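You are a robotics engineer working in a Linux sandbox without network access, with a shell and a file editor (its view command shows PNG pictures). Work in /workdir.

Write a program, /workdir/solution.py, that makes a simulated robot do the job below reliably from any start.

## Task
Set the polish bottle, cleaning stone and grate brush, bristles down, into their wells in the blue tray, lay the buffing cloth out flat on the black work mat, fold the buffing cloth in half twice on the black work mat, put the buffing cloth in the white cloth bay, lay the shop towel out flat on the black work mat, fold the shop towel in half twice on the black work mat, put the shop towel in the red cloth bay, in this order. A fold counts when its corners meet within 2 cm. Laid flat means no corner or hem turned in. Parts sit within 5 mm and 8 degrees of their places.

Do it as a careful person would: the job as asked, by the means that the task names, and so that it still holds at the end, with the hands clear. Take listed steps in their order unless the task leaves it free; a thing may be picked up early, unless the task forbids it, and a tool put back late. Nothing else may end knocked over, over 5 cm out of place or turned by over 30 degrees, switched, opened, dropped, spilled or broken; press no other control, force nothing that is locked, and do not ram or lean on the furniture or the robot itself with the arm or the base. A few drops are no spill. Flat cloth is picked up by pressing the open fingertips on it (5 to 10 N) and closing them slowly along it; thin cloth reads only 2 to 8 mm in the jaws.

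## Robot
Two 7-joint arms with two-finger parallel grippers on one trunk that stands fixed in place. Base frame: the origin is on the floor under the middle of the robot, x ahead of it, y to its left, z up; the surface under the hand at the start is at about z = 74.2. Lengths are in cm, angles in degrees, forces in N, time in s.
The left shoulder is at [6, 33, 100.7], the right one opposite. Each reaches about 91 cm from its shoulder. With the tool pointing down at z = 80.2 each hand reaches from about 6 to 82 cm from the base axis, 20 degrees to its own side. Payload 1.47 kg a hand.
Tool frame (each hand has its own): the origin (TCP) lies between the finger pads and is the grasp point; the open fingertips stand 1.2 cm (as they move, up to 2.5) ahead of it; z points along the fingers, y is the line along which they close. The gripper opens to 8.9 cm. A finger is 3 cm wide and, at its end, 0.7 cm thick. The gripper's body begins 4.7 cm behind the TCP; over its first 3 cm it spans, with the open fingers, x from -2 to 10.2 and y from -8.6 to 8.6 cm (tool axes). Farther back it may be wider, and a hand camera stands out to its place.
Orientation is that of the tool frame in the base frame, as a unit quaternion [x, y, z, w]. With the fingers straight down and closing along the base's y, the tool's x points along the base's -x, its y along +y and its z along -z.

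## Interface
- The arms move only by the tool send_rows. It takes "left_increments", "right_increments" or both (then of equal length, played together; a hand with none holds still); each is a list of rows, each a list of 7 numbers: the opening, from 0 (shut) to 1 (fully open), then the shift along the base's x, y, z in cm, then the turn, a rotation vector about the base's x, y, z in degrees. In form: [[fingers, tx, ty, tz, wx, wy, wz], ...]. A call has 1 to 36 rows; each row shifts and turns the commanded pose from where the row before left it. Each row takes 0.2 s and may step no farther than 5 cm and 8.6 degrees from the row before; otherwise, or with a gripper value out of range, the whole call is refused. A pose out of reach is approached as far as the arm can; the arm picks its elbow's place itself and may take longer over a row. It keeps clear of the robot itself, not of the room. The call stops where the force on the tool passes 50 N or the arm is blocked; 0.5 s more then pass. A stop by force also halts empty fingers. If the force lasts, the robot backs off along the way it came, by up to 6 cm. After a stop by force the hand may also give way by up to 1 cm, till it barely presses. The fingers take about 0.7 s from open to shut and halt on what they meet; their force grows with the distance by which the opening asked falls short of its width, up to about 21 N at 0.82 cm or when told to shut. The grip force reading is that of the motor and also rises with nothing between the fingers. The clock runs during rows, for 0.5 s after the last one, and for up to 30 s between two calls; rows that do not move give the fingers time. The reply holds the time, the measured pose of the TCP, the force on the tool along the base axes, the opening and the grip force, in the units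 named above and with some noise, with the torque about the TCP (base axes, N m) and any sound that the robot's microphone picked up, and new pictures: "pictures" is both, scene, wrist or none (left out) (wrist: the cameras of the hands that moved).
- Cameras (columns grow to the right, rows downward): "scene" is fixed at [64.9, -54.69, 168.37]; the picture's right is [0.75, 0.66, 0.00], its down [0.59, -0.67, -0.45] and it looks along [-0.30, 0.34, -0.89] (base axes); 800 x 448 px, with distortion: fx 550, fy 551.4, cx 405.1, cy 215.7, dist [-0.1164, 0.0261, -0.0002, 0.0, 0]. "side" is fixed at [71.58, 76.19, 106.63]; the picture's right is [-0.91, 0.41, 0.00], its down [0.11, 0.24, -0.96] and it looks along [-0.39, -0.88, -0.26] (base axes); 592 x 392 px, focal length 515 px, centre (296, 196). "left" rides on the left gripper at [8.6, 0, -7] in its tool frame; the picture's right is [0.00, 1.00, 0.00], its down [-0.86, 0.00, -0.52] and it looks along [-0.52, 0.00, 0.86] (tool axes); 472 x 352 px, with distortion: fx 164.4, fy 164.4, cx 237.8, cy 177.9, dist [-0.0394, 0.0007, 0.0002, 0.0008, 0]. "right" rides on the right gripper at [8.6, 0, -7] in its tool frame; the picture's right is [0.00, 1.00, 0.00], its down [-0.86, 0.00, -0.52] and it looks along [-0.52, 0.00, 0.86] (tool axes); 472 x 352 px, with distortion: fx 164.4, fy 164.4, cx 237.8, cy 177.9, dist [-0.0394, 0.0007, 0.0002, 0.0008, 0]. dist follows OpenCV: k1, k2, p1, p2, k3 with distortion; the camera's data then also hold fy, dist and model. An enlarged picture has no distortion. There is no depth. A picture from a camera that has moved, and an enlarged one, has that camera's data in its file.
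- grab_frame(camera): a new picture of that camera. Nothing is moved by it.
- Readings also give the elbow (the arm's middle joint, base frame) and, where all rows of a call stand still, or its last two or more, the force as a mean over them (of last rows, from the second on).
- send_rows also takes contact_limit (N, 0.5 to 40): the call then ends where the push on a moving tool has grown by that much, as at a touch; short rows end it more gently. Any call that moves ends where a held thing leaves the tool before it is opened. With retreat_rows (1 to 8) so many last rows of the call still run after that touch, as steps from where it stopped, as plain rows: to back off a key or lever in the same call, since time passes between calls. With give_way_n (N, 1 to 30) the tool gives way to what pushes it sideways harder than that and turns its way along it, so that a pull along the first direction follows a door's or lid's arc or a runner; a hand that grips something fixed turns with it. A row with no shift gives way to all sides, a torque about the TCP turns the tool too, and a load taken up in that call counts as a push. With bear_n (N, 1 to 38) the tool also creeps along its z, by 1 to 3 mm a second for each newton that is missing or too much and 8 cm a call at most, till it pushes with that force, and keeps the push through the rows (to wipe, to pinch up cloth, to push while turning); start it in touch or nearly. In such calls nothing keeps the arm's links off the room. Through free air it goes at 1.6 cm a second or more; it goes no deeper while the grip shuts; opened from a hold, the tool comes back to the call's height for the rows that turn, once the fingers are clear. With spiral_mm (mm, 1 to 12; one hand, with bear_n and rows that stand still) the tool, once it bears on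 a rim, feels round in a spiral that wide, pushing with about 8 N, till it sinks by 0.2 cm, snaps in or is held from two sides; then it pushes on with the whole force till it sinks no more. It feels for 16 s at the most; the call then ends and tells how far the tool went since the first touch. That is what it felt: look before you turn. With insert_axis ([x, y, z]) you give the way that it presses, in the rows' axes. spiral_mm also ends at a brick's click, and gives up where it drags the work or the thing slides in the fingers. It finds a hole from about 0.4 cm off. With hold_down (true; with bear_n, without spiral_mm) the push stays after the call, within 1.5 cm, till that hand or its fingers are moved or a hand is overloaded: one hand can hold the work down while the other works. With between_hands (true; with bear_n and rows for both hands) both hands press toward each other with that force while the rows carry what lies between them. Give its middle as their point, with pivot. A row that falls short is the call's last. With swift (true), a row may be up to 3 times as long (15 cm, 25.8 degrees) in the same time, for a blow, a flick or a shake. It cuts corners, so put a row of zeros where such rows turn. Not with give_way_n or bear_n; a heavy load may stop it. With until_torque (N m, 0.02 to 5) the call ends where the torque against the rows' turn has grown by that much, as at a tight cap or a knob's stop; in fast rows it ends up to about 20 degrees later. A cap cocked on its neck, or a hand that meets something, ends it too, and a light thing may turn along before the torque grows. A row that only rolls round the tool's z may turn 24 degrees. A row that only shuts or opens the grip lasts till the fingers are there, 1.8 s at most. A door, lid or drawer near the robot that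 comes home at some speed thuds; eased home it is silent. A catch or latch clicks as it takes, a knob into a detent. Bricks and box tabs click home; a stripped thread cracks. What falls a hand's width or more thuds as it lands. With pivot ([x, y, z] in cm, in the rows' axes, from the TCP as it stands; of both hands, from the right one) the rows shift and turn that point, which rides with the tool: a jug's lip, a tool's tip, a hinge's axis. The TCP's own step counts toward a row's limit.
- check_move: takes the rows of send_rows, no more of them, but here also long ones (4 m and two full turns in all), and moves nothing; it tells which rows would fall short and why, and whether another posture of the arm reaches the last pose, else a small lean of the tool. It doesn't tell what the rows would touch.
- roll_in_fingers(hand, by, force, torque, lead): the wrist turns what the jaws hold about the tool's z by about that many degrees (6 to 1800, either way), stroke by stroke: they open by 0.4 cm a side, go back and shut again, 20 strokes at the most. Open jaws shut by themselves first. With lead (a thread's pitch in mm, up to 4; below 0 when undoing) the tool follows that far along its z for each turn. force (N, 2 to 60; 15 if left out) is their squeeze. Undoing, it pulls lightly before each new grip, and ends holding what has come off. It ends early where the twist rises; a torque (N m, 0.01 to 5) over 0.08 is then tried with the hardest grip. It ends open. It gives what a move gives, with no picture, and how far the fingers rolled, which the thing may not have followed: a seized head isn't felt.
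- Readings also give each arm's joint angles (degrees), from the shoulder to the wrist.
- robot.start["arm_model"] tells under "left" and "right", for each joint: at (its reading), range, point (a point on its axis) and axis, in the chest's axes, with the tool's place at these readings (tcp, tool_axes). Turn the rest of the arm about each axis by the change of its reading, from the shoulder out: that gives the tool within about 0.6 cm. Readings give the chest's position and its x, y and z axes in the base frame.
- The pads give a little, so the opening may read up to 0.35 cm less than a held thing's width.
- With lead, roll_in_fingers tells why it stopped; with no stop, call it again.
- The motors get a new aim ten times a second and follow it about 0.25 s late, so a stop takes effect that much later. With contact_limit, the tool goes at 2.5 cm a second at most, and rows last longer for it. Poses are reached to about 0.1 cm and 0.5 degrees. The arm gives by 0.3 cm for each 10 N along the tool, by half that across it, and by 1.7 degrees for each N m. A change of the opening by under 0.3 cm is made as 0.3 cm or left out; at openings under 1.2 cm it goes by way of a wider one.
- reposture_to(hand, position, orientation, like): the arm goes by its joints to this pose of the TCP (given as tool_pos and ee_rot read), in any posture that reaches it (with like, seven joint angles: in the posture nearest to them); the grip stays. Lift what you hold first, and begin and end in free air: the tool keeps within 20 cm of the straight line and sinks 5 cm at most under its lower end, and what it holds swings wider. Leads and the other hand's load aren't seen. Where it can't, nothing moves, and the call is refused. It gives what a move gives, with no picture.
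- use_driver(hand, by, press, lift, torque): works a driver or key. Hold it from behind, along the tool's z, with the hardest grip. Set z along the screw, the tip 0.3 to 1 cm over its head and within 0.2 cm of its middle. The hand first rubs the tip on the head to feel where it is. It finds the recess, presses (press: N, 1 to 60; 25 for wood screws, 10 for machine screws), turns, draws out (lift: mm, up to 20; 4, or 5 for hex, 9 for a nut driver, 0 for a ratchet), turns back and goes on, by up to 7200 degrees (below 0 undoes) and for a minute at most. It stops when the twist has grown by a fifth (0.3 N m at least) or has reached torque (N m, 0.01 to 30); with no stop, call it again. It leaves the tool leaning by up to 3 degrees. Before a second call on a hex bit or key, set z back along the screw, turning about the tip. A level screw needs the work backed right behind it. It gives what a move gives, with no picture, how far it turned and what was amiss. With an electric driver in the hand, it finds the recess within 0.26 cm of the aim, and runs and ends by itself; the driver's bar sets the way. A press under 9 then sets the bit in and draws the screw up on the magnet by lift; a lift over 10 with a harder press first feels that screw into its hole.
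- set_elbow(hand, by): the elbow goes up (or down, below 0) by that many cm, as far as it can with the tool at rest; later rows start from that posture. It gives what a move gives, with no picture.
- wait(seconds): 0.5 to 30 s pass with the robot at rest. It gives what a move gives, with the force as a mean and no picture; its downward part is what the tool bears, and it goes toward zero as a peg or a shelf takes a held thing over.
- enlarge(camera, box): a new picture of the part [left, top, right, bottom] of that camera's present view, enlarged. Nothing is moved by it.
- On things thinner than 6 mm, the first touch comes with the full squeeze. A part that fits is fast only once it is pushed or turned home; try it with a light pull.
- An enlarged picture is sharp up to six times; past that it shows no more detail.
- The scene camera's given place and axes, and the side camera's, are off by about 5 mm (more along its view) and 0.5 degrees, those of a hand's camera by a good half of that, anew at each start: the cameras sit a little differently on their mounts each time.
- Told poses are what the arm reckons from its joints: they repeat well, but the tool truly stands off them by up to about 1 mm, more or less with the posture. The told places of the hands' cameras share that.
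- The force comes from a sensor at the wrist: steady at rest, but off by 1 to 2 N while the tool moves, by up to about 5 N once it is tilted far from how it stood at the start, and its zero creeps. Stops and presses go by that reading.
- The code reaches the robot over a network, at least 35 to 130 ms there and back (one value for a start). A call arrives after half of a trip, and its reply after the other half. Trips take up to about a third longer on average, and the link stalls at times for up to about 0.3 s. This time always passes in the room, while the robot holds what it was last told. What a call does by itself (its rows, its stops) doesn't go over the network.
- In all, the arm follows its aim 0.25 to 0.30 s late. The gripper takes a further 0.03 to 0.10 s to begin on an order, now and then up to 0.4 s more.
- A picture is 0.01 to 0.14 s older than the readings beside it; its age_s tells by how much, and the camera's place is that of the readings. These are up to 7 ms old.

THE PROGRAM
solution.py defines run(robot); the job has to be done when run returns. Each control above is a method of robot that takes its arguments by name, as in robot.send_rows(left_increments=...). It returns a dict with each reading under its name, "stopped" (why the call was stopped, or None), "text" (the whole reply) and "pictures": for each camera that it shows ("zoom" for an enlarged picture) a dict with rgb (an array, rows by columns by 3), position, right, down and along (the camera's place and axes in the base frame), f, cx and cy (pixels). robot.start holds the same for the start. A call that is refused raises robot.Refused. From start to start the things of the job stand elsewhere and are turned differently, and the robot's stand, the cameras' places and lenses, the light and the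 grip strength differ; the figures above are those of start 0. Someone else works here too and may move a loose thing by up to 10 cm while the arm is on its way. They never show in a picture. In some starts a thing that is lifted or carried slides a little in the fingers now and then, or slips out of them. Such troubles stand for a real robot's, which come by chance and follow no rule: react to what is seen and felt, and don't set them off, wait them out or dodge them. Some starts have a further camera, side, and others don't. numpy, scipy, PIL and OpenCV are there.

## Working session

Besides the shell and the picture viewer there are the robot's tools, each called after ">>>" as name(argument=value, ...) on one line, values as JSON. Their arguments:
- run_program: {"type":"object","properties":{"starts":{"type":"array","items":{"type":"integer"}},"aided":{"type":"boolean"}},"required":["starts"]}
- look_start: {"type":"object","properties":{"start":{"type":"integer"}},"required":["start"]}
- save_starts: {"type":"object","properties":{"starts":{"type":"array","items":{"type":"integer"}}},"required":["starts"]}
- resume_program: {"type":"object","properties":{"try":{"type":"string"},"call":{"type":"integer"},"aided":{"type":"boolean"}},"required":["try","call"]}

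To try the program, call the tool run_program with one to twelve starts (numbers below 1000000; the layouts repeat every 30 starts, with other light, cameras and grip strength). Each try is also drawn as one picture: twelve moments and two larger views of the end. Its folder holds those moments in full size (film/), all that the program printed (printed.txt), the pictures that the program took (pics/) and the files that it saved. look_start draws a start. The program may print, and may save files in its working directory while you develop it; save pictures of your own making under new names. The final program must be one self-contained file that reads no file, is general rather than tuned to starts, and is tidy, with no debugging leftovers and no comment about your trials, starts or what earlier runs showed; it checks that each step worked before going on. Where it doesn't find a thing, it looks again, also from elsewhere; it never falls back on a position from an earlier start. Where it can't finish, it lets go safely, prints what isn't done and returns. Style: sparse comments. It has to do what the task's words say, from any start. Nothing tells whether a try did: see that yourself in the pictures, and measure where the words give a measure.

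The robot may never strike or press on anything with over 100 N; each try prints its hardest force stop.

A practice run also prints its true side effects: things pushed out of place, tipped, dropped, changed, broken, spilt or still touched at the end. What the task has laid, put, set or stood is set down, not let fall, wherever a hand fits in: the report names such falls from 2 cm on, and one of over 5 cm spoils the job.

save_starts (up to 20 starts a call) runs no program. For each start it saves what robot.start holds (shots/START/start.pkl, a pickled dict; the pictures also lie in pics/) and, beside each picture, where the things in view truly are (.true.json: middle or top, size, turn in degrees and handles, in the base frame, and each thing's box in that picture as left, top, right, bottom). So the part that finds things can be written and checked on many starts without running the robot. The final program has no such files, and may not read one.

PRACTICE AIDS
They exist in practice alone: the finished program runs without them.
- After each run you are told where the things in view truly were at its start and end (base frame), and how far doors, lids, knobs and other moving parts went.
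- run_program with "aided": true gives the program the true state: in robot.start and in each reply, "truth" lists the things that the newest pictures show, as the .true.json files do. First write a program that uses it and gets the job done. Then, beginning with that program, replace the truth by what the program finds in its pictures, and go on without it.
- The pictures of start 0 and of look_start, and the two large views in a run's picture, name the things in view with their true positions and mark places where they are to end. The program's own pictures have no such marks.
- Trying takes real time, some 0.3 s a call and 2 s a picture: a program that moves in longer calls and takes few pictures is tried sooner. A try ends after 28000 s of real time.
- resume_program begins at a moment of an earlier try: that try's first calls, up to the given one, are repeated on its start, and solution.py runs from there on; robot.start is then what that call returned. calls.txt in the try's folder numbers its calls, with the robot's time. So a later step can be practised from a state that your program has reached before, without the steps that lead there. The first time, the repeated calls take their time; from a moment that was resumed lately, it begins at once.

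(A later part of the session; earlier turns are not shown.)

```bash
cd /workdir; cat src/p6_cloth.py
```

```text
# ---------------------------------------------------------------- handling cloth

INSET = 1.7
# Paths of the hands: distance along the way, height, lean.
TRAIL = ((-12, 101.5, 0), (5.6, 84, 10), (9.6, 79.3, 28), (10.2, 77.1, 35))
FLIP = ((20.8, 83.5, 0), (15.9, 86.5, 0), (9.9, 85, 5), (6, 80.5, 12), (2.3, 78.3, 12))
LIFT_OFF = ((1.5, 81.4, 20), (5, 85.9, 5), (9, 88.9, 0), (10, 93.4, 0), (10, 104, 0))
SLIDE_IN = ((4, 99, 30), (11.5, 95, 30), (10.5, 91, 30), (4, 86.5, 30), (-.5, 82.5, 30), (-6.2, 77.8, 30))
TUNE = dict(crimp=1.6, skew=.6, inset=.4, square=(2.2, 1.2))


class Grip:
    """A pinch at a cloth's edge: the inner finger rests on the cloth, the outer one sweeps the edge toward it."""

    def __init__(self, edge, out, yaw, layers=1, bite=LONG_BITE - .1):
        self.edge, self.out, self.yaw, self.layers, self.bite = edge, out, yaw, layers, bite
        self.widths = np.linspace(bite + 1.3, .7, 10)

    def pose(self, width, lean, inward, height, finger):
        """The station that has the tip of the inner (1) or outer (-1) finger so far inward of the edge, and so high."""
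        _, across, along = tool_axes(self.yaw, -self.out * lean).T
        tip = vec(self.edge - self.out * inward, MAT + height)
        place = tip - along * finger_reach(width) + finger * across * np.sign(across[:2] @ self.out) * width / 2
        return dict(to=place, yaw=self.yaw, lean=-self.out * lean, width=width)

    def station(self, width, above=0):
        """The hand leans just enough for the outer finger to reach the mat beside the cloth."""
        drop, steepest = (.11, 2.5) if self.layers == 1 else (.19, 6)
        return self.pose(width, min(np.degrees(drop / (width + .7)), steepest), self.bite, drop - .1 + above, 1)

    def under(self, inward, width, above=0):
        return self.pose(width, 35, inward, .45 + above, -1)

    def sweep(self):
        stations = [self.station(width) for width in self.widths]
        return [dict(rows=3)] + [dict(by=(b['to'] - a['to']) * (1, 1, 0), lean=b['lean'], width=b['width']) for a, b in zip(stations, stations[1:])]


class Folder(Bench):
    def __init__(self, robot):
        super().__init__(robot)
        self.last_seen = None

    def work_spot(self):
        """Where the middle of a spread cloth is best: on the mat, in easy reach, and away from the bottle."""
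        x, y = self.mat.place[:2]
        return vec(np.clip(47, x - 1, x + 1.6), y + 1)

    def see(self, cloth, views, around):
        low = np.maximum(around - 26, self.mat.place[:2] - (23, 50))
        high = np.minimum(around + 26, self.mat.place[:2] + (40, 59))
        return find_sheet(cloth, views, Grid(low, high, .15), MAT + .1)

    def look_over(self, around, height):
        x, y = np.clip(around[0], 40, 56), around[1]
        if y > self.mat.place[1] + 12:
            self.make_way('left')
            goals = {'left': (vec(x, y, height + 8), 270)}
        elif y < self.mat.place[1] - 20:
            goals = {'right': (vec(max(around[0], 34), y + 6, height), -270)}
        else:
            y = max(y, self.mat.place[1] - 8)
            goals = {'left': (vec(x, y + 12, height), 270), 'right': (vec(x, y - 12, height), -90)}
        self.fly(goals, 92 if len(goals) == 1 else 90)
        return [self.look(hand) for hand in goals]

    def inspect(self, cloth):
        """The cloth's whole outline, sought first where it was last known to be."""
        mat = self.mat.place[:2]
        for around in (self.last_seen, mat + (0, 34), mat, mat + (14, 36), mat + (0, 18), mat - (0, 15)):
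            views = []
            for height in (94, 97, 100):
                views = views + self.look_over(around, height)
                sheet = self.see(cloth, views, around)
                if not sheet:
                    break
                around = self.last_seen = sheet.centre
                if sheet.is_whole:
                    return sheet
        raise Trouble(f'the {cloth.name} is not to be found')

    def close_up(self, hand, spot):
        """An enlarged picture of this spot, taken from straight above it."""
        yaw = 270 if hand == 'left' else -90 if spot[1] > self.tray.place[1] + 9 else -270
        self.fly({hand: (vec(max(spot[0], 30), spot[1] + 8.6 * toward(yaw)[1], 92), yaw)}, 90)
        pixel = np.maximum(self.look(hand).project(vec(spot, MAT + 1))[0], (58, 43))
        return View(self.call_camera('enlarge', hand, box=[int(v) for v in vec(pixel - (58, 43), pixel + (58, 43))]), self.mounts[hand])

    def aim(self, cloth, sheet, grips_on, play=1.5):
        """Hovers over the grips that grips_on names for an outline, and returns them as seen from there."""
        grips = grips_on(sheet)
        if len(grips) > 1 and norm(grips['left'].edge - grips['right'].edge) < 18:
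            raise Trouble('there is no room for both hands on the cloth')
        self.fly({h: (vec(g.station(4)['to'][:2], 86), g.yaw) for h, g in grips.items()}, 86)
        closer = self.see(cloth, sheet.views + [self.look(h) for h in grips], sheet.centre)
        if not closer or max(norm(grips[h].edge - g.edge) for h, g in grips_on(closer).items()) > play:
            raise Trouble('the cloth is not where it was')
        return grips_on(closer)

    def pinch(self, grips):
        self.move({h: [g.station(g.widths[0], above) for above in (4, .8)] for h, g in grips.items()})
        self.move({h: [dict(g.station(g.widths[0], .25), rows=2), dict(rows=1)] for h, g in grips.items()})
        self.move({h: g.sweep() for h, g in grips.items()}, bear_n=6, may_empty=True)
        self.move({h: [dict(by=-.22 * self.axes(h)[:, 2], rows=2)] for h in grips}, may_empty=True)
        self.shut(list(grips))

    def shut(self, hands):
        """Shuts the jaws hard: on soft cloth they may halt early, and then need a new run at it."""
        loose = hands
        for again in range(4):
            if again:
                self.move({h: [dict(width=self.opening(h) + .4)] for h in loose}, may_empty=True)
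            self.move({h: [dict(width=0)] for h in loose}, may_empty=True)
            loose = [h for h in loose if self.now[h + '_gripper_force'] < 11]
            if not loose:
                break
        self.check_pinch(hands)

    def check_pinch(self, hands):
        if any(self.opening(h) < .08 or self.width[h] > 0 for h in hands):
            raise Trouble('the cloth is not in the fingers')

    def corner_grip(self, sheet, side, end, yaw):
        """The grip on that side of the outline, at its first (0) or second (1) corner."""
        out = sheet.outs[side]
        place = sheet.corners[(side + end) % 4] + leftward(out) * INSET * (1 - 2 * end)
        return Grip(sheet.edge(place, out), out, yaw + wrap(bearing(out) + 90 - yaw, 180))

    def far_grips(self, sheet):
        return {'right': self.corner_grip(sheet, 1, 0, -90), 'left': self.corner_grip(sheet, 1, 1, 270)}

    def tighten(self, most):
        """Draws the hem between the hands straight, and returns half their distance."""
        along = unit(self.place('left') - self.place('right'))
        self.move({h: [dict(by=SIDE[h] * along * most / 2, rows=int(most / .25))] for h in HANDS}, contact_limit=2)
        pull = (self.force('right') - self.force('left')) @ along / 2
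        self.move({h: [dict(by=-SIDE[h] * along * np.clip((pull - .5) * .04, 0, .3), rows=2)] for h in HANDS})
        self.check_pinch(HANDS)
        return norm(self.place('left') - self.place('right')) / 2

    def carry_hem(self, half, stations, **options):
        """Moves the hem between the hands through stations of its middle, its outward bearing, and a lean along that."""
        paths = {h: [] for h in HANDS}
        for middle, angle, lean in stations:
            for h, yaw in zip(HANDS, (270, -90)):
                place = middle + vec(leftward(toward(angle)), 0) * SIDE[h] * half
                paths[h].append(dict(to=place, yaw=yaw + angle, lean=toward(angle) * lean + reaching_lean(h, place) * (place[2] > 85)))
        self.move(paths, **options)
        self.check_pinch(HANDS)

    def press_drag(self, strokes, shift=None, layers=1):
        """Shut fingers come down on the cloth along their stations, press on it, and draw it along."""
        touch = MAT + finger_reach(0) - .1 + .1 * layers
        paths = {h: [dict(to=vec(xy, touch + up), yaw=yaw, lean=(0, 0), width=0, rows=2) for xy, up in way] for h, (way, yaw) in strokes.items()}
        self.move({h: [dict(path[0], z=80)] + path for h, path in paths.items()}, may_empty=True)
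        self.move({h: [dict(rows=2)] + ([dict(by=vec(shift[h], 0), rows=int(2 * norm(shift[h])) + 1)] if shift else []) for h in strokes}, bear_n=3, may_empty=True)
        self.move({h: [dict(by=.6 * UP, rows=2), dict(z=80)] for h in strokes}, may_empty=True)

    def slip_off(self, hands):
        self.move({h: [dict(width=1.8, rows=2), dict(by=-3 * self.axes(h)[:, 2], rows=2), dict(z=82, lean=(0, 0))] for h in hands}, may_empty=True)

    def shortfall(self, sheet):
        return -spare_reach('right', self.far_grips(sheet)['right'].station(4)['to'])

    def fetch(self, sheet):
        """Draws the far hem toward the right hand's reach with a left fingertip, which must not cross the mat's edge."""
        self.make_way('left')
        need, (x, y) = self.shortfall(sheet) + 1.5, self.mat.place[:2]
        spot = sheet.edge(sheet.corners[[NEAR_LEFT, NEAR_RIGHT]].mean(0), sheet.outs[3]) - sheet.outs[3] * 1.1
        shift = vec(max(max(29, x - 20) - spot[0], -need / .6 - CLOTH + sheet.sides[0]), min(y + 19 - sheet.rim[:, 1].min(), 0))
        if shift[0] > -3:
            spot = sheet.corners[FAR_RIGHT] - 2.2 * (sheet.outs[0] + sheet.outs[1])
            aside = np.clip(sheet.corners[FAR_RIGHT][1] - y - 17.5, 0, need / .75)
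            shift = -vec(np.clip((need - aside * .75) / .6, 0, max(sheet.sides[0] - 21, 1)), aside)
        self.fly({'left': (vec(spot, 86), 270)}, 86)
        self.press_drag({'left': ([(spot, 0)], 270)}, {'left': shift})
        self.last_seen = sheet.centre + shift * .8

    def spread(self, cloth, sheet):
        """Lifts the cloth by its far corners till it hangs free, and lays it out trailing."""
        self.pinch(self.aim(cloth, sheet, self.far_grips))
        self.move({h: [dict(by=vec(-sheet.outs[1], 3))] for h in HANDS}, step=2)
        half = self.tighten(3)
        spot = self.last_seen = self.work_spot()
        middle, angle = (self.place('left') + self.place('right')) / 2, bearing(self.place('left') - self.place('right')) - 90
        self.carry_hem(half, [(vec(max(middle[0] - 10, 36), middle[1] - 2, 104), angle, 0), (vec(max(spot[0] - 17, 27.5), spot[1], 104), 0, 0)], step=3)
        self.carry_hem(half, [(vec(spot + (x, 0), z), 0, lean) for x, z, lean in TRAIL], step=2)
        self.slip_off(HANDS)

    def iron(self, sheet):
        """Presses out the arch that the pinch leaves along the far hem, and takes up the slack at the near corners."""
        out = sheet.outs[1]
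        for marks in ((.065, .66), (.34, .935)):
            edges = [sheet.edge(sheet.corners[FAR_RIGHT] + leftward(out) * mark * sheet.sides[1], out) for mark in marks]
            self.press_drag({h: ([(edge - out * inward, up) for inward, up in ((.7, 1.6), (1.2, .7), (1.5, .15))], yaw + bearing(out))
                             for h, yaw, edge in zip(('right', 'left'), (-90, 270), edges)})
        spots = {h: sheet.corners[k] - 2 * (sheet.outs[k] + sheet.outs[k - 1]) for h, k in (('right', NEAR_RIGHT), ('left', NEAR_LEFT))}
        self.press_drag({h: ([(spots[h], .15)], self.yaw(h)) for h in HANDS}, {h: -1.6 * out + .4 * SIDE[h] * leftward(out) for h in HANDS})

    def crimp(self, sheet):
        """Leaves a slight ridge by the near right corner, so that this layer will later rise in the pinch with the one above."""
        grip = self.corner_grip(sheet, 0, 0, 0)
        wide, narrow = (grip.pose(width, 0, LONG_BITE, .1, 1) for width in (2.8, 2.8 - TUNE['crimp']))
        self.fly({'right': (wide['to'] + 5 * UP, grip.yaw)}, 86)
        self.go('right', grip.pose(2.8, 0, LONG_BITE, .8, 1), dict(wide, rows=3))
        self.go('right', dict(rows=3), dict(by=(narrow['to'] - wide['to']) * (1, 1, 0), width=narrow['width'], rows=5), bear_n=6, may_empty=True)
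        self.go('right', dict(by=1.5 * UP, width=1.8, rows=2), dict(z=84), may_empty=True)

    def smooth_off(self, ahead, strokes):
        """Lets a turned-over edge go, strokes it open with the trailing fingers by these lengths, and presses it down to these heights."""
        paths = {}
        for h, (length, height) in strokes.items():
            low = MAT + finger_reach(2.4) + height
            paths[h] = [dict(by=vec(ahead * .8, 0), width=2.4, rows=2),
                        dict(by=vec(ahead * (length - 2.2), 0), z=low + 1, lean=self.lean(h) - ahead * (self.lean(h) @ ahead), rows=3),
                        dict(by=vec(ahead * 1.2, 0), z=low + .4, rows=3), dict(by=vec(ahead * .2, 0), z=low, rows=3), dict(rows=2),
                        dict(by=vec(ahead * .3, 1), rows=2), dict(z=82)]
        self.move(paths, may_empty=True)

    def first_fold(self, cloth, sheet):
        """Far corners onto near corners."""
        self.crimp(sheet)
        self.pinch(self.aim(cloth, sheet, self.far_grips))
        self.move({h: [dict(by=vec(-sheet.outs[1] * 1.5, 3))] for h in HANDS}, step=2)
        half = self.tighten(1.5)
        out = sheet.outs[3]
        goal = sheet.corners[[NEAR_LEFT, NEAR_RIGHT]].mean(0) - out * TUNE['skew'] / 2
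        self.last_seen = goal - out * CLOTH / 4
        self.carry_hem(half, [(vec(goal - out * s, z), bearing(-out) + TUNE['skew'] * 2.35, lean) for s, z, lean in FLIP], step=2)
        self.smooth_off(out, {h: (3.5, .15) for h in HANDS})

    def first_misses(self, flat, sheet):
        """By how much the turned-over corners miss the lower ones: told by the crease, and sideways by the outline."""
        out, misses = flat.outs[3], {}
        right, left = ((sheet.corners[k] - flat.corners[k]) @ leftward(-out) for k in (NEAR_RIGHT, NEAR_LEFT))
        for h, upper, lower, loop in (('right', FAR_RIGHT, NEAR_RIGHT, .4), ('left', FAR_LEFT, NEAR_LEFT, 1.1)):
            beyond = (sheet.mirror(flat.corners[upper], 1) - flat.corners[lower]) @ out - loop
            misses[h] = out * beyond + leftward(-out) * (max(left - .2, 0) + min(right + .2, 0))
        return misses

    def true_up(self, flat, misses):
        """Draws the upper layer into place: by its hem where it falls short, near the crease where it overshoots."""
        out, spots = flat.outs[3], {}
        for h, k in (('right', NEAR_RIGHT), ('left', NEAR_LEFT)):
            spots[h] = flat.corners[k] + misses[h] - out * (9.5 if misses[h] @ out > 0 else 3.5) + leftward(out) * SIDE[h] * 3.5
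        yaws = {'left': 270, 'right': -90}
        self.fly({h: (vec(spots[h], 84), yaws[h]) for h in HANDS}, 86)
        self.press_drag({h: ([(spots[h], 1), (spots[h], .3)], yaws[h]) for h in HANDS}, {h: -m - unit(m) * min(norm(m) / 2, .6) for h, m in misses.items()}, 2)

    def second_fold(self, cloth, sheet, flat, bite):
        """Right end onto left end. The hands lean apart, to have room so close together."""
        start, goal = (flat.corners[k] if norm(flat.corners[k] - sheet.corners[k]) < 1.6 else sheet.corners[k] for k in (NEAR_RIGHT, NEAR_LEFT))
        out, far = sheet.outs[0], leftward(sheet.outs[0])
        self.pinch(self.aim(cloth, sheet, lambda s: {'right': Grip(s.edge(start + far * INSET, out), out, bearing(far), 2, bite)}))
        HOOK(self, 'right')
        inset = (self.place('right')[:2] - start) @ far
        if self.shows(cloth, [start + far * a - out * b for a in (.8, 1.4, 2, 2.6) for b in (.3, .7, 1.1, 1.5)]):
            raise Trouble('the lower layer stayed behind')
        self.go('right', dict(by=vec(-far * .65, 0), z=77.3, lean=far * 15, rows=3))
        place = sheet.corners[FAR_RIGHT] - far * 1.8
        self.pinch(self.aim(cloth, sheet, lambda s: {'left': Grip(s.edge(place, out), out, bearing(far) + 180, 2, LONG_BITE)}, 4))
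        HOOK(self, 'left')
        leans, bites = {'left': -14, 'right': 12}, {'left': LONG_BITE, 'right': bite}
        self.move({h: [dict(by=vec(-out + far * (.6 if h == 'left' else .1), 3), lean=far * leans[h])] for h in HANDS}, step=2)
        paths, ahead = {}, sheet.outs[2]
        for h in HANDS:
            across = -leftward(ahead)
            line = goal + across * (inset + TUNE['inset'] + (self.place(h) - self.place('right'))[:2] @ far)
            paths[h] = [dict(to=vec(line - ahead * (s + (LONG_BITE - bites[h]) * (s - CLOTH / 2) / 11), z), yaw=bearing(across) + 180 * (h == 'left'),
                             lean=across * leans[h] - ahead * lean) for s, z, lean in FLIP]
        self.last_seen = sheet.centre + ahead * CLOTH / 4
        self.move(paths, step=2)
        self.check_pinch(HANDS)
        HOOK(self, 'land')
        self.smooth_off(ahead, {'left': (3.9, 1.2), 'right': (bite + .5, .45)})
        self.move({h: [dict(by=vec(-far * leans[h] / 3, 4), lean=(0, 0))] for h in HANDS})

    def shows(self, cloth, spots):
        """Whether the right hand's camera sees the cloth on some of these spots of the mat."""
        view = View(self.call_camera('grab_frame', 'right'), self.mounts['right'])
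        uv, seen = view.project(layers((spots, MAT + .1)))
        share = colour(cloth.tint, view.sample(uv[None]))[0] * seen
        log('RESULT   behind', share.sum(), seen.sum())
        return share.sum() > 3

    def scoop(self, grip):
        """One finger slides under the edge, the other closes on it from above."""
        self.go('right', grip.under(-1, 4.5, 5), grip.under(-.8, 4.5, .6), dict(grip.under(-.6, 4.5), rows=3), dict(grip.under(1.5, 4.5), rows=6), dict(rows=1),
                *[grip.under(inward, width) for inward, width in np.linspace((1.5, 4.5), (1.8, 1.3), 9)], dict(rows=1), may_empty=True)
        self.go('right', dict(grip.under(1.8, .4), width=0), may_empty=True)
        if self.now['right_gripper_force'] < 11:
            self.shut(['right'])
        self.check_pinch(['right'])

    def put_away(self, cloth, sheet):
        """Lifts the packet by its last crease, and draws it in over the bay's outer wall so that it lies down in one piece."""
        self.park('left')
        out, side = sheet.outs[0], np.sign(cloth.bay[0])
        place = sheet.corners[NEAR_LEFT] + leftward(out) * 6.5 + out * 13
        self.scoop(self.aim(cloth, sheet, lambda s: {'right': Grip(s.edge(place, out), out, bearing(out) - 90 * side)})['right'])
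        HOOK(self, 'scooped')
        here = self.place('right')[:2]
        self.go('right', *[dict(to=vec(here - out * back, z), lean=-out * lean) for back, z, lean in LIFT_OFF], step=2)
        self.go('right', dict(yaw=min(self.yaw('right'), -130)))
        self.raise_elbow('right')
        bay, outward = self.in_tray(cloth.bay)[:2], self.tray.axes[:2, 0] * side
        self.go('right', dict(to=vec(max(bay[0], 40), bay[1], 104), yaw=bearing(self.tray.axes[:, 0]) - 270), step=3)
        self.raise_elbow('right', 8)
        self.last_seen = bay
        tilt = side * toward(np.clip(bearing(bay - SHOULDER['right']), -4, 4))
        self.go('right', *[dict(to=vec(bay + outward * s, z), lean=tilt * lean) for s, z, lean in SLIDE_IN], step=1.5)
        self.check_pinch(['right'])
        self.go('right', dict(by=vec(-outward * .4, .3), width=2.4, rows=2), dict(by=vec(-outward, 2), rows=3), dict(by=3 * UP), dict(z=92, lean=(0, 0)), may_empty=True)

    def square_up(self, cloth, sheet, shift):
        """Draws the top layer, which the jaws have set back, onto the corner of the bottom one."""
        outward, hem = self.tray.axes[:2, :2].T * np.sign(cloth.bay[0])
        corner = sheet.corners[(sheet.corners @ (outward + hem)).argmax()]
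        spot = corner - outward * (shift[0] + 2) - hem * (shift[1] + 2.3)
        yaw = bearing(self.tray.axes[:, 0]) - 270
        self.fly({'right': (vec(spot, 90), yaw)}, 90)
        self.press_drag({'right': ([(spot, 1.2), (spot, .3)], yaw)}, {'right': outward * shift[0] + hem * shift[1]}, 4)

    def lay_down(self):
        """Lowers whatever cloth the hands hold onto the mat, and lifts them clear."""
        holding = [h for h in HANDS if self.width[h] < .1 and self.opening(h) > .08]
        try:
            if holding and min(self.place(h)[2] for h in holding) > 81:
                shift = self.work_spot() - np.mean([self.place(h)[:2] for h in holding], 0)
                if norm(shift) > 20:
                    self.move({h: [dict(z=104, lean=(0, 0)), dict(by=vec(shift - (6, 0), 0))] for h in holding}, step=3)
                    shift = vec(12, 0)
                self.move({h: [dict(by=vec(shift * .8, 0), z=78.5)] for h in holding}, step=2)
                self.last_seen = self.work_spot()
            low = [h for h in HANDS if self.place(h)[2] < 82]
            if low:
                self.slip_off(low)
        except Trouble as trouble:
            print(f'While letting go: {trouble}')
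            self.back_off()

    def overhang(self, sheet, pose, size):
        return (np.abs((sheet.rim - pose.place[:2]) @ pose.axes[:2, :2]) - size / 2).max()

    def pack(self, cloth):
        """Takes the cloth from wherever it lies into its bay; each step is chosen by the outline that the last one left."""
        self.last_seen = self.mat.place[:2] + cloth.bay * (1.4, 0) + (3, 36)
        bay = Pose(self.in_tray(cloth.bay), self.tray.axes)
        flat, tries = None, Counter()
        while sum(tries.values()) < 24:
            try:
                sheet = self.inspect(cloth)
                on_mat = self.overhang(sheet, self.mat, 2 * MAT_RIM[0]) < .5 and self.shortfall(sheet) < 0
                if norm(sheet.centre - bay.place[:2]) < 8:
                    step = 'squared' if tries['square up'] else 'square up'
                elif on_mat and flat and 160 < sheet.area < 240:
                    step = 'put away'
                elif on_mat and flat and sheet.measures(CLOTH / 2 + .3, CLOTH + .2, 2.5):
                    misses = self.first_misses(flat, sheet)
                    log('RESULT   misses', misses)
                    step = 'second fold'
                elif on_mat and sheet.measures(CLOTH, CLOTH, .75) and sheet.area > 712:
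                    step, flat = 'first fold', sheet
                elif on_mat and sheet.measures(CLOTH, CLOTH, 3.2) and tries['iron'] < 2 * tries['spread']:
                    step = 'iron'
                else:
                    step = 'fetch' if self.shortfall(sheet) > -.7 else 'spread'
                tries[step] += 1
                STEP(self, cloth, step, sheet)
                if step == 'squared':
                    return
                elif step == 'square up':
                    self.square_up(cloth, sheet, TUNE['square'])
                elif step == 'put away':
                    self.put_away(cloth, sheet)
                elif step == 'true up':
                    self.true_up(flat, misses)
                elif step == 'second fold':
                    self.second_fold(cloth, sheet, flat, LONG_BITE)
                elif step == 'first fold':
                    self.first_fold(cloth, sheet)
                elif step == 'iron':
                    self.iron(sheet)
                elif step == 'fetch':
                    self.fetch(sheet)
                else:
                    self.spread(cloth, sheet)
            except Trouble as trouble:
                print(f'{cloth.name}: {trouble}')
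                tries['trouble'] += 1
                self.lay_down()
        raise Trouble(f'the {cloth.name} is not folded in its bay')
```

```bash
cd /workdir; cat src/p0_head.py src/p1_vision.py src/p3_body.py
```

```text
"""Packs the grill care kit: three parts into their wells, two cloths folded twice into their bays."""
from collections import Counter

import cv2
import numpy as np
from scipy.spatial.transform import Rotation

HANDS = ('left', 'right')
TABLE, MAT, STRIP, WELL_FLOOR, TRAY_TOP = 74.0, 74.2, 76.35, 74.4, 77.0
UP = np.array([0., 0., 1.])


class Trouble(Exception):
    """A step could not be done."""


def vec(*v):
    return np.hstack(v).astype(float)


def norm(v):
    return float(np.linalg.norm(v))


def unit(v):
    return np.asarray(v, float) / max(norm(v), 1e-9)


def bearing(v):
    return float(np.degrees(np.arctan2(v[1], v[0])))


def toward(angle):
    return vec(np.cos(np.radians(angle)), np.sin(np.radians(angle)))


def turn(*rotvec):
    return Rotation.from_rotvec(vec(*rotvec), degrees=True).as_matrix()


def wrap(angle, period=360):
    return (angle + period / 2) % period - period / 2


# ---------------------------------------------------------------- pictures

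class Mount:
    """What is learnt about one camera: its offset from the told place, and its colour cast."""

    def __init__(self):
        self.offset = np.zeros(6)
        self.white = None


class View:
    def __init__(self, picture, mount, opening=None):
        self.mount, self.opening = mount, opening
        self.told_axes = np.array([picture[k] for k in ('right', 'down', 'along')], float)
        self.told_place = vec(picture['position'])
        self.focal = vec(picture['f'], picture.get('fy') or picture['f'])
        self.centre = vec(picture['cx'], picture['cy']) - .5
        self.dist = picture.get('dist')
        self.rgb = cv2.GaussianBlur(np.asarray(picture['rgb'], np.float32)[..., :3], (0, 0), .6) + 4
        if mount.white is None:
            mount.white = self.neutral()
        self.rgb /= mount.white

    @property
    def place(self):
        return self.told_place + self.mount.offset[:3] @ self.told_axes

    @property
    def axes(self):
        return turn(self.mount.offset[3:]) @ self.told_axes

    def neutral(self):
        """The cast of the grey table and the black mat, which fill most of the work area."""
        rgb, seen = self.plan(Grid((25, -45), (70, 45), 1), TABLE)
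        tint = np.log(rgb[seen] / rgb[seen][:, 1:2])
        mode = vec(.1, 0, -.1)
        for radius in (.4, .25, .15, .1, .1):
            near = np.linalg.norm(tint - mode, axis=1) < radius
            mode = np.median(tint[near], axis=0) if near.any() else mode
        return np.exp(mode).astype(np.float32)

    def project(self, points):
        """Pixels of these points, and whether they are in view and clear of the own hand."""
        q = (np.asarray(points, float) - self.place) @ self.axes.T
        depth = np.maximum(q[..., 2], 1e-3)
        x, y = np.clip(q[..., 0] / depth, -2, 2), np.clip(q[..., 1] / depth, -2, 2)
        seen = q[..., 2] > 1
        if self.opening is not None:
            gap = (self.opening / 2 - .2) / 13
            seen &= (y < .08 + .08 * (self.opening / 8.9) ** 3) | ((np.abs(x) < gap) & (y < .6))
        if self.dist is not None:
            k1, k2, p1, p2, k3 = self.dist
            r2 = x * x + y * y
            k = 1 + r2 * (k1 + r2 * (k2 + r2 * k3))
            x, y = x * k + 2 * p1 * x * y + p2 * (r2 + 2 * x * x), y * k + p1 * (r2 + 2 * y * y) + 2 * p2 * x * y
        uv = np.stack([x, y], -1) * self.focal + self.centre
        seen &= ((uv > 1) & (uv < vec(self.rgb.shape[1::-1]) - 2)).all(-1)
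        return uv, seen

    def sample(self, uv):
        return cv2.remap(self.rgb, uv.astype(np.float32), None, cv2.INTER_LINEAR, borderMode=cv2.BORDER_REPLICATE)

    def plan(self, grid, z):
        """The picture as seen from straight above, true for things at height z."""
        uv, seen = self.project(np.dstack([grid.xy, np.full(grid.shape, z)]))
        return self.sample(uv), seen


class Grid:
    """Cells over the table; rows run along x, columns along y."""

    def __init__(self, low, high, cell):
        self.low, self.cell = vec(low), cell
        self.xy = np.dstack(np.meshgrid(*(np.arange(a, b, cell) for a, b in zip(low, high)), indexing='ij'))
        self.shape = self.xy.shape[:2]


def ramp(v, a, b):
    return np.clip((v - a) / (b - a), 0, 1)


def colour(name, rgb):
    """How surely each pixel has that colour, from 0 to 1, whatever its brightness."""
    red, blue = np.log(rgb[..., 0] / rgb[..., 1]), np.log(rgb[..., 2] / rgb[..., 1])
    if name == 'red':
        return ramp(red, .5, .7)
    if name == 'blue':
        return ramp(blue - red, .3, .5)
    if name == 'tan':
        return ramp(red, .06, .12) * ramp(red, .5, .4) * ramp(blue, -.15, -.25) * ramp(blue, -.85, -.7)
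    if name == 'yellow':
        return ramp(blue, -.45, -.68) * ramp(red, -.1, 0)
    if name == 'green':
        return ramp(red + blue, -.18, -.38) * ramp(red, -.02, -.12) * ramp(blue, .05, -.05)
    return ramp(np.hypot(red, blue), .25, .12)


# ---------------------------------------------------------------- rigid things

def rectangle(length, width, centre=(0, 0)):
    return np.array([[1, 1], [-1, 1], [-1, -1], [1, -1]]) * vec(length, width) / 2 + centre


def circle(radius, centre=(0, 0), sides=16):
    return np.array([toward(a) for a in np.arange(sides) * 360 / sides]) * radius + centre


def layers(*rings):
    return np.vstack([np.c_[ring, np.full(len(ring), z)] for ring, z in rings])


def box_faces(*size):
    square = layers((rectangle(1, 1), .5))
    return [np.roll(square * (1, 1, side), k, 1) * size for k in range(3) for side in (1, -1)]


class Pose:
    def __init__(self, place, axes):
        self.place, self.axes = vec(place), np.asarray(axes, float)

    def apply(self, points):
        return points @ self.axes.T + self.place

    def moved(self, step):
        return Pose(self.place + step[:3], turn(step[3:]) @ self.axes)


class Model:
    """A thing as convex solids, seen by their silhouettes, as faces of a box, and as flat rings that are dark inside."""

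    def __init__(self, solids=(), rings=(), faces=(), spacing=.35):
        self.solids, self.rings, self.faces, self.spacing = solids, rings, faces, spacing

    def outline(self, view, pose, floor=0):
        """Points on the visible edges, their outward directions in the picture, and whether the outside is brighter."""
        eye = (view.place - pose.place) @ pose.axes
        loops = [(ring, 1, None) for ring in self.rings]
        loops += [(face, 0, None) for face in self.faces if unit(eye - face.mean(0)) @ unit(face.mean(0)) > .15]
        hulls = []
        for solid in self.solids:
            uv = view.project(pose.apply(solid))[0].astype(np.float32)
            order = cv2.convexHull(uv, returnPoints=False)[:, 0]
            loops.append((solid[order], 0, list(hulls)))
            hulls.append(uv[order])
        out = []
        for loop, sign, covers in loops:
            loop = np.vstack([loop, loop[:1]])
            along = np.r_[0, np.cumsum(np.linalg.norm(np.diff(loop, axis=0), axis=1))]
            marks = np.arange(self.spacing / 2, along[-1], self.spacing)
            points, ahead = (np.stack([np.interp(marks + d, along, c) for c in loop.T], 1) for d in (0, .02))
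            uv, seen = view.project(pose.apply(points))
            normal = (view.project(pose.apply(ahead))[0] - uv)[:, ::-1] * (1, -1)
            normal /= np.maximum(np.linalg.norm(normal, axis=1, keepdims=True), 1e-9)
            normal *= np.sign(((uv - uv.mean(0)) * normal).sum())
            for cover in covers or ():
                seen &= np.array([cv2.pointPolygonTest(cover, tuple(p), True) < -1 for p in uv.tolist()])
            above = pose.apply(points)[:, 2] > floor
            seen &= above
            out.append((points[seen], normal[seen], np.full(seen.sum(), sign), above.sum()))
        points, normals, signs, counts = zip(*out)
        return np.vstack(points), np.vstack(normals), np.hstack(signs), sum(counts)


def find_edges(view, uv, normals, signs, reach):
    """Offsets, in pixels along the normals, to the nearest clear edges, and how clear they are."""
    steps = np.arange(-np.ceil(2 * reach) - 2, np.ceil(2 * reach) + 3) / 2
    lines = uv[:, None] + steps[None, :, None] * normals[:, None]
    profile = sum(view.sample(lines + k * normals[:, None, ::-1] * (1, -1)) for k in (-1.5, 0, 1.5))
    level = cv2.blur(profile.mean(-1), (13, 1))[:, 1:-1]
    slope = (profile[:, 2:] - profile[:, :-2]) / level[..., None]
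    steps = steps[1:-1]
    signs = signs[:, None]
    strength = np.where(signs == 0, np.sqrt((slope ** 2).mean(-1)), np.maximum(signs * slope.mean(-1), 0))
    before, here, after = strength[:, :-2], strength[:, 1:-1], strength[:, 2:]
    merit = np.tanh(here / .08) * np.exp(-.7 * (steps[1:-1] / reach) ** 2) * ((here >= before) & (here > after))
    rows, best = np.arange(len(uv)), merit.argmax(1)
    a, b, c = before[rows, best], here[rows, best], after[rows, best]
    offsets = steps[1:-1][best] + np.clip((a - c) / np.minimum(2 * (a - 2 * b + c), -1e-9), -.5, .5) / 2
    return offsets, np.tanh((b / .035) ** 2) * (merit[rows, best] > 0)


ON_TABLE = vec(3, 3, .001, .001, .001, 30)
HELD_STILL = np.full(6, .001)
MOUNT_PLAY = vec(.3, .3, .3, .3, .3, .3)


def fit(views, model, pose, freedom=ON_TABLE, reaches=(.7, .4, .25, .15), mount=None, floor=0):
    """Draws a pose, and a camera's offset if its mount is given, onto the edges; also tells the share of edges met."""
    spread = vec(freedom, MOUNT_PLAY if mount else [])
    state = vec(np.zeros(6), mount.offset if mount else [])

    def pixels(view, points, state):
        if mount:
            mount.offset = state[6:]
        return view.project(pose.moved(state[:6]).apply(points))[0]

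    met = 0
    for reach in reaches:
        slopes, gaps, weights, scales, wanted = [], [], [], [], 0
        for view in views:
            points, normals, signs, count = model.outline(view, pose.moved(state[:6]), floor)
            if len(points) <= .2 * count:
                continue
            wanted += max(len(points), .7 * count)
            scale = max(reach * view.focal[0] / norm(pose.place - view.place), 1.5)
            uv = pixels(view, points, state)
            gap, weight = find_edges(view, uv, normals, signs, scale)
            slopes.append(np.stack([((pixels(view, points, state + d) - uv) * normals).sum(1) / .01
                                    for d in np.eye(len(state)) * .01], 1))
            pixels(view, points, state)
            gaps.append(gap), weights.append(weight), scales.append(np.full(len(gap), scale / 2))
        if not wanted:
            return pose, 0
        slopes, gaps, weights, scales = np.vstack(slopes), np.hstack(gaps), np.hstack(weights), np.hstack(scales)
        step = np.zeros(len(state))
        for _ in range(5):
            w = weights / (1 + ((gaps - slopes @ step) / scales) ** 2) ** 2
            step = np.linalg.solve(slopes.T * w @ slopes + np.diag(spread ** -2.), slopes.T @ (w * gaps) - state / spread ** 2)
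        state = state + step
        hits = weights * np.exp(-((gaps - slopes @ step) / scales) ** 2 / 2)
        facing = np.stack([(slopes[:, :2] @ toward(a)) ** 2 for a in range(0, 180, 10)]) / ((slopes[:, :2] ** 2).sum(1) + 1e-9)
        met = (hits.sum() + (facing @ hits / (facing.sum(1) + 1e-9)).min() * len(hits)) / 2 / wanted
        if mount:
            mount.offset = state[6:]
    return pose.moved(state[:6]), float(met)


def search(views, grid, z, rings, patches, angles, count=3):
    """The likeliest places and turns of a flat figure at height z: rings show as edges, patches by their colour."""
    plans = [view.plan(grid, z) for view in views]
    share = np.array([seen for _, seen in plans], np.float32)
    share /= np.maximum(share.sum(0), 1)
    edges, tints = np.zeros((18,) + grid.shape, np.float32), {name: 0 for _, name in patches}
    for (rgb, _), weight in zip(plans, share):
        dx, dy = np.gradient(cv2.GaussianBlur(np.log(rgb), (0, 0), .8) / grid.cell, axis=(0, 1))
        power = (dx ** 2 + dy ** 2).mean(-1) + 1e-6
        clear = np.tanh(power / .012)
        crest = clear * weight * power / cv2.dilate(power, np.ones((3, 3)))
        for k, (c, s) in enumerate(map(toward, np.arange(18) * 10.)):
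            edges[k] += crest * (((dx * c + dy * s) ** 2).mean(-1) / power) ** 3
        for name in tints:
            tints[name] += weight * colour(name, rgb) * (1 - clear if name == 'grey' else 1)
    half = int(max(np.abs(shape).max() * 1.2 for shape in list(rings) + [p for p, _ in patches]) / grid.cell) + 3

    def mean_over(image, shape, filled):
        kernel = np.zeros((2 * half + 1,) * 2, np.uint8)
        corners = np.round((shape[:, ::-1] / grid.cell + half) * 16).astype(np.int32)
        if filled:
            cv2.fillPoly(kernel, [corners], 255, cv2.LINE_AA, 4)
        else:
            cv2.polylines(kernel, [corners], False, 255, 1, cv2.LINE_AA, 4)
        return cv2.filter2D(image, -1, kernel / np.float32(kernel.sum()), borderType=cv2.BORDER_CONSTANT)

    best, best_angle = np.full(grid.shape, -np.inf), np.zeros(grid.shape)
    for angle in angles:
        spin = turn(0, 0, angle)[:2, :2].T
        sides = [np.array([a, b]) for ring in rings for a, b in zip(ring @ spin, np.roll(ring @ spin, 1, 0))]
        score = np.mean([np.log(mean_over(edges[round(bearing(s[1] - s[0]) / 10 + 9) % 18], s, False) + .05) for s in sides], 0)
        for shape, name in patches:
            score += np.log(mean_over(tints[name], shape @ spin, True) + .05)
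        best_angle[score > best] = angle
        best = np.maximum(best, score)
    found = []
    for _ in range(count):
        at = np.unravel_index(best.argmax(), grid.shape)
        found.append((grid.xy[at], best_angle[at], float(np.exp(best[at]))))
        best[np.linalg.norm(grid.xy - grid.xy[at], axis=-1) < 2] = -np.inf
    return found


# ---------------------------------------------------------------- the arms

SHOULDER = {'left': vec(6, 33), 'right': vec(6, -33)}
SIDE = {'left': 1, 'right': -1}
FULL_WIDTH = 8.9
FINGERS_DOWN = np.diag([-1., 1., -1.])


def tool_axes(yaw, lean=(0, 0)):
    """Yaw 0 has the camera toward the robot; lean is the level vector, in degrees, along which the fingers point."""
    return turn(lean[1], -lean[0], 0) @ turn(0, 0, yaw) @ FINGERS_DOWN


def finger_reach(width):
    """How far the fingertips stand ahead of the TCP."""
    return np.sqrt(5.4 ** 2 - (max(width - 1.9, 0) / 2) ** 2) - 2.88


def spare_reach(hand, place):
    """How much farther the upright tool could go from its shoulder."""
    return np.sqrt(72.3 ** 2 - max(place[2] - 77, 0) ** 2) - norm(place[:2] - SHOULDER[hand])


def reaching_lean(hand, place):
    return unit(place[:2] - SHOULDER[hand]) * np.clip((1 - spare_reach(hand, place)) / .38, 0, 35)


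def wrist_yaw(hand, place, yaw, period=360, near=None):
    """The yaw, among those that differ by the period, that the wrist reaches best."""
    middle = bearing(place[:2] - SHOULDER[hand]) + SIDE[hand] * 172
    options = [yaw + k * period for k in range(-12, 13)]
    allowed = [a for a in options if abs(a - middle) < 168] or [min(options, key=lambda a: abs(a - middle))]
    return min(allowed, key=lambda a: abs(a - (middle if near is None else near)))


class Body:
    def __init__(self, robot):
        self.robot, self.now = robot, robot.start
        self.width = {h: self.opening(h) if self.opening(h) > 5 else 0 for h in HANDS}
        self.mounts = {h: Mount() for h in HANDS}

    def place(self, hand):
        return vec(self.now[hand + '_tool_pos'])

    def axes(self, hand):
        return Rotation.from_quat(self.now[hand + '_ee_rot']).as_matrix()

    def opening(self, hand):
        return self.now[hand + '_opening']

    def force(self, hand):
        return vec(self.now[hand + '_ft_force'])

    def lean(self, hand):
        z = self.axes(hand)[:, 2]
        return unit(z[:2]) * np.degrees(np.arctan2(norm(z[:2]), -z[2]))

    def yaw(self, hand):
        lean = self.lean(hand)
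        yaw = bearing(-turn(-lean[1], lean[0], 0) @ self.axes(hand)[:, 0])
        wound = bearing(self.place(hand)[:2] - SHOULDER[hand]) + SIDE[hand] * (171 + self.now[hand + '_joint angles'][6])
        return wound + wrap(yaw - wound)

    def call(self, control, **arguments):
        try:
            self.now = getattr(self.robot, control)(**arguments)
        except self.robot.Refused as refusal:
            raise Trouble(f'{control} was refused: {refusal}')
        return self.now

    def call_camera(self, control, hand, **arguments):
        return next(iter(getattr(self.robot, control)(camera=hand, **arguments)['pictures'].values()))

    def look(self, hand):
        return View(self.call_camera('grab_frame', hand), self.mounts[hand], self.opening(hand))

    def plan(self, paths, step, spin):
        """Rows for each hand's stations, which may give: to, by, z, yaw, lean, width and the least number of rows."""
        at = {h: dict(to=self.place(h), yaw=self.yaw(h), lean=self.lean(h), width=self.width[h]) for h in paths}
        rows = {h: [] for h in paths}
        for index in range(max(map(len, paths.values()))):
            goal, count = {}, 1
            for h, path in paths.items():
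                station = path[index] if index < len(path) else {}
                g = goal[h] = {key: station.get(key, value) for key, value in at[h].items()}
                g['to'], g['lean'] = vec(g['to']) + station.get('by', 0), vec(g['lean'])
                g['to'][2] = station.get('z', g['to'][2])
                swing = abs(g['yaw'] - at[h]['yaw']) + norm(g['lean'] - at[h]['lean'])
                count = max(count, station.get('rows', 1), int(np.ceil(max(norm(g['to'] - at[h]['to']) / step, swing / spin) - .02)))
            for h, g in goal.items():
                poses = [{key: value + (g[key] - value) * k / count for key, value in at[h].items()} for k in range(count + 1)]
                for a, b in zip(poses, poses[1:]):
                    twist = Rotation.from_matrix(tool_axes(b['yaw'], b['lean']) @ tool_axes(a['yaw'], a['lean']).T)
                    rows[h].append(vec(np.clip(b['width'] / FULL_WIDTH, 0, 1), b['to'] - a['to'], twist.as_rotvec(degrees=True)).tolist())
            at = goal
        return rows, at

    def move(self, paths, step=4.5, spin=8.2, may_empty=False, **options):
        """Moves the hands together; tells whether a touch ended it, and raises Trouble for any other early end."""
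        rows, goal = self.plan(paths, step, spin)
        for first in range(0, max(map(len, rows.values())), 36):
            self.call('send_rows', **{h + '_increments': r[first:first + 36] for h, r in rows.items()}, **options)
            self.width.update({h: r[first:first + 36][-1][0] * FULL_WIDTH for h, r in rows.items()})
            stop = self.now['stopped']
            if stop and 'as much as was asked' in stop:
                return True
            if stop and may_empty and 'left the tool' in stop:
                return False
            if stop:
                raise Trouble(stop)
        free = slice(2) if 'bear_n' in options else slice(3)
        if any(norm((self.place(h) - g['to'])[free]) > 1.2 for h, g in goal.items()):
            raise Trouble('a hand fell short of its place')
        return False

    def go(self, hand, *stations, **options):
        return self.move({hand: stations}, **options)

    def raise_elbow(self, hand, play=35):
        """Brings the arm back into the upright plane through its hand: clear of the walls and of its joints' ends."""
        joints = self.now[hand + '_joint angles']
        if abs(joints[2]) > play or abs(joints[4]) > min(play, 15):
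            like = [bearing(self.place(hand)[:2] - SHOULDER[hand]), joints[1] * np.cos(np.radians(joints[2])), 0, joints[3], 0, *joints[5:]]
            try:
                self.call('reposture_to', hand=hand, position=self.place(hand).tolist(), orientation=self.now[hand + '_ee_rot'], like=like)
            except Trouble as trouble:
                log('REPOSTURE', trouble)

    def fly(self, goals, height=92):
        """Takes empty hands, over everything on the table, to their goals: a place and a yaw each."""
        paths = {}
        for h, (place, yaw) in goals.items():
            here, there = self.place(h), vec(place[:2], max(place[2], height))
            rise = vec(here[:2], max(here[2], height))
            paths[h] = [dict(to=rise, lean=reaching_lean(h, rise)), dict(to=there, yaw=yaw, lean=reaching_lean(h, there))]
            if place[2] < height:
                paths[h].append(dict(to=place, lean=reaching_lean(h, place)))
        if all(self.place(h)[2] > height - .5 for h in goals):
            paths = {h: path[1:] for h, path in paths.items()}
        self.move(paths)
        for h in goals:
            self.raise_elbow(h)
```

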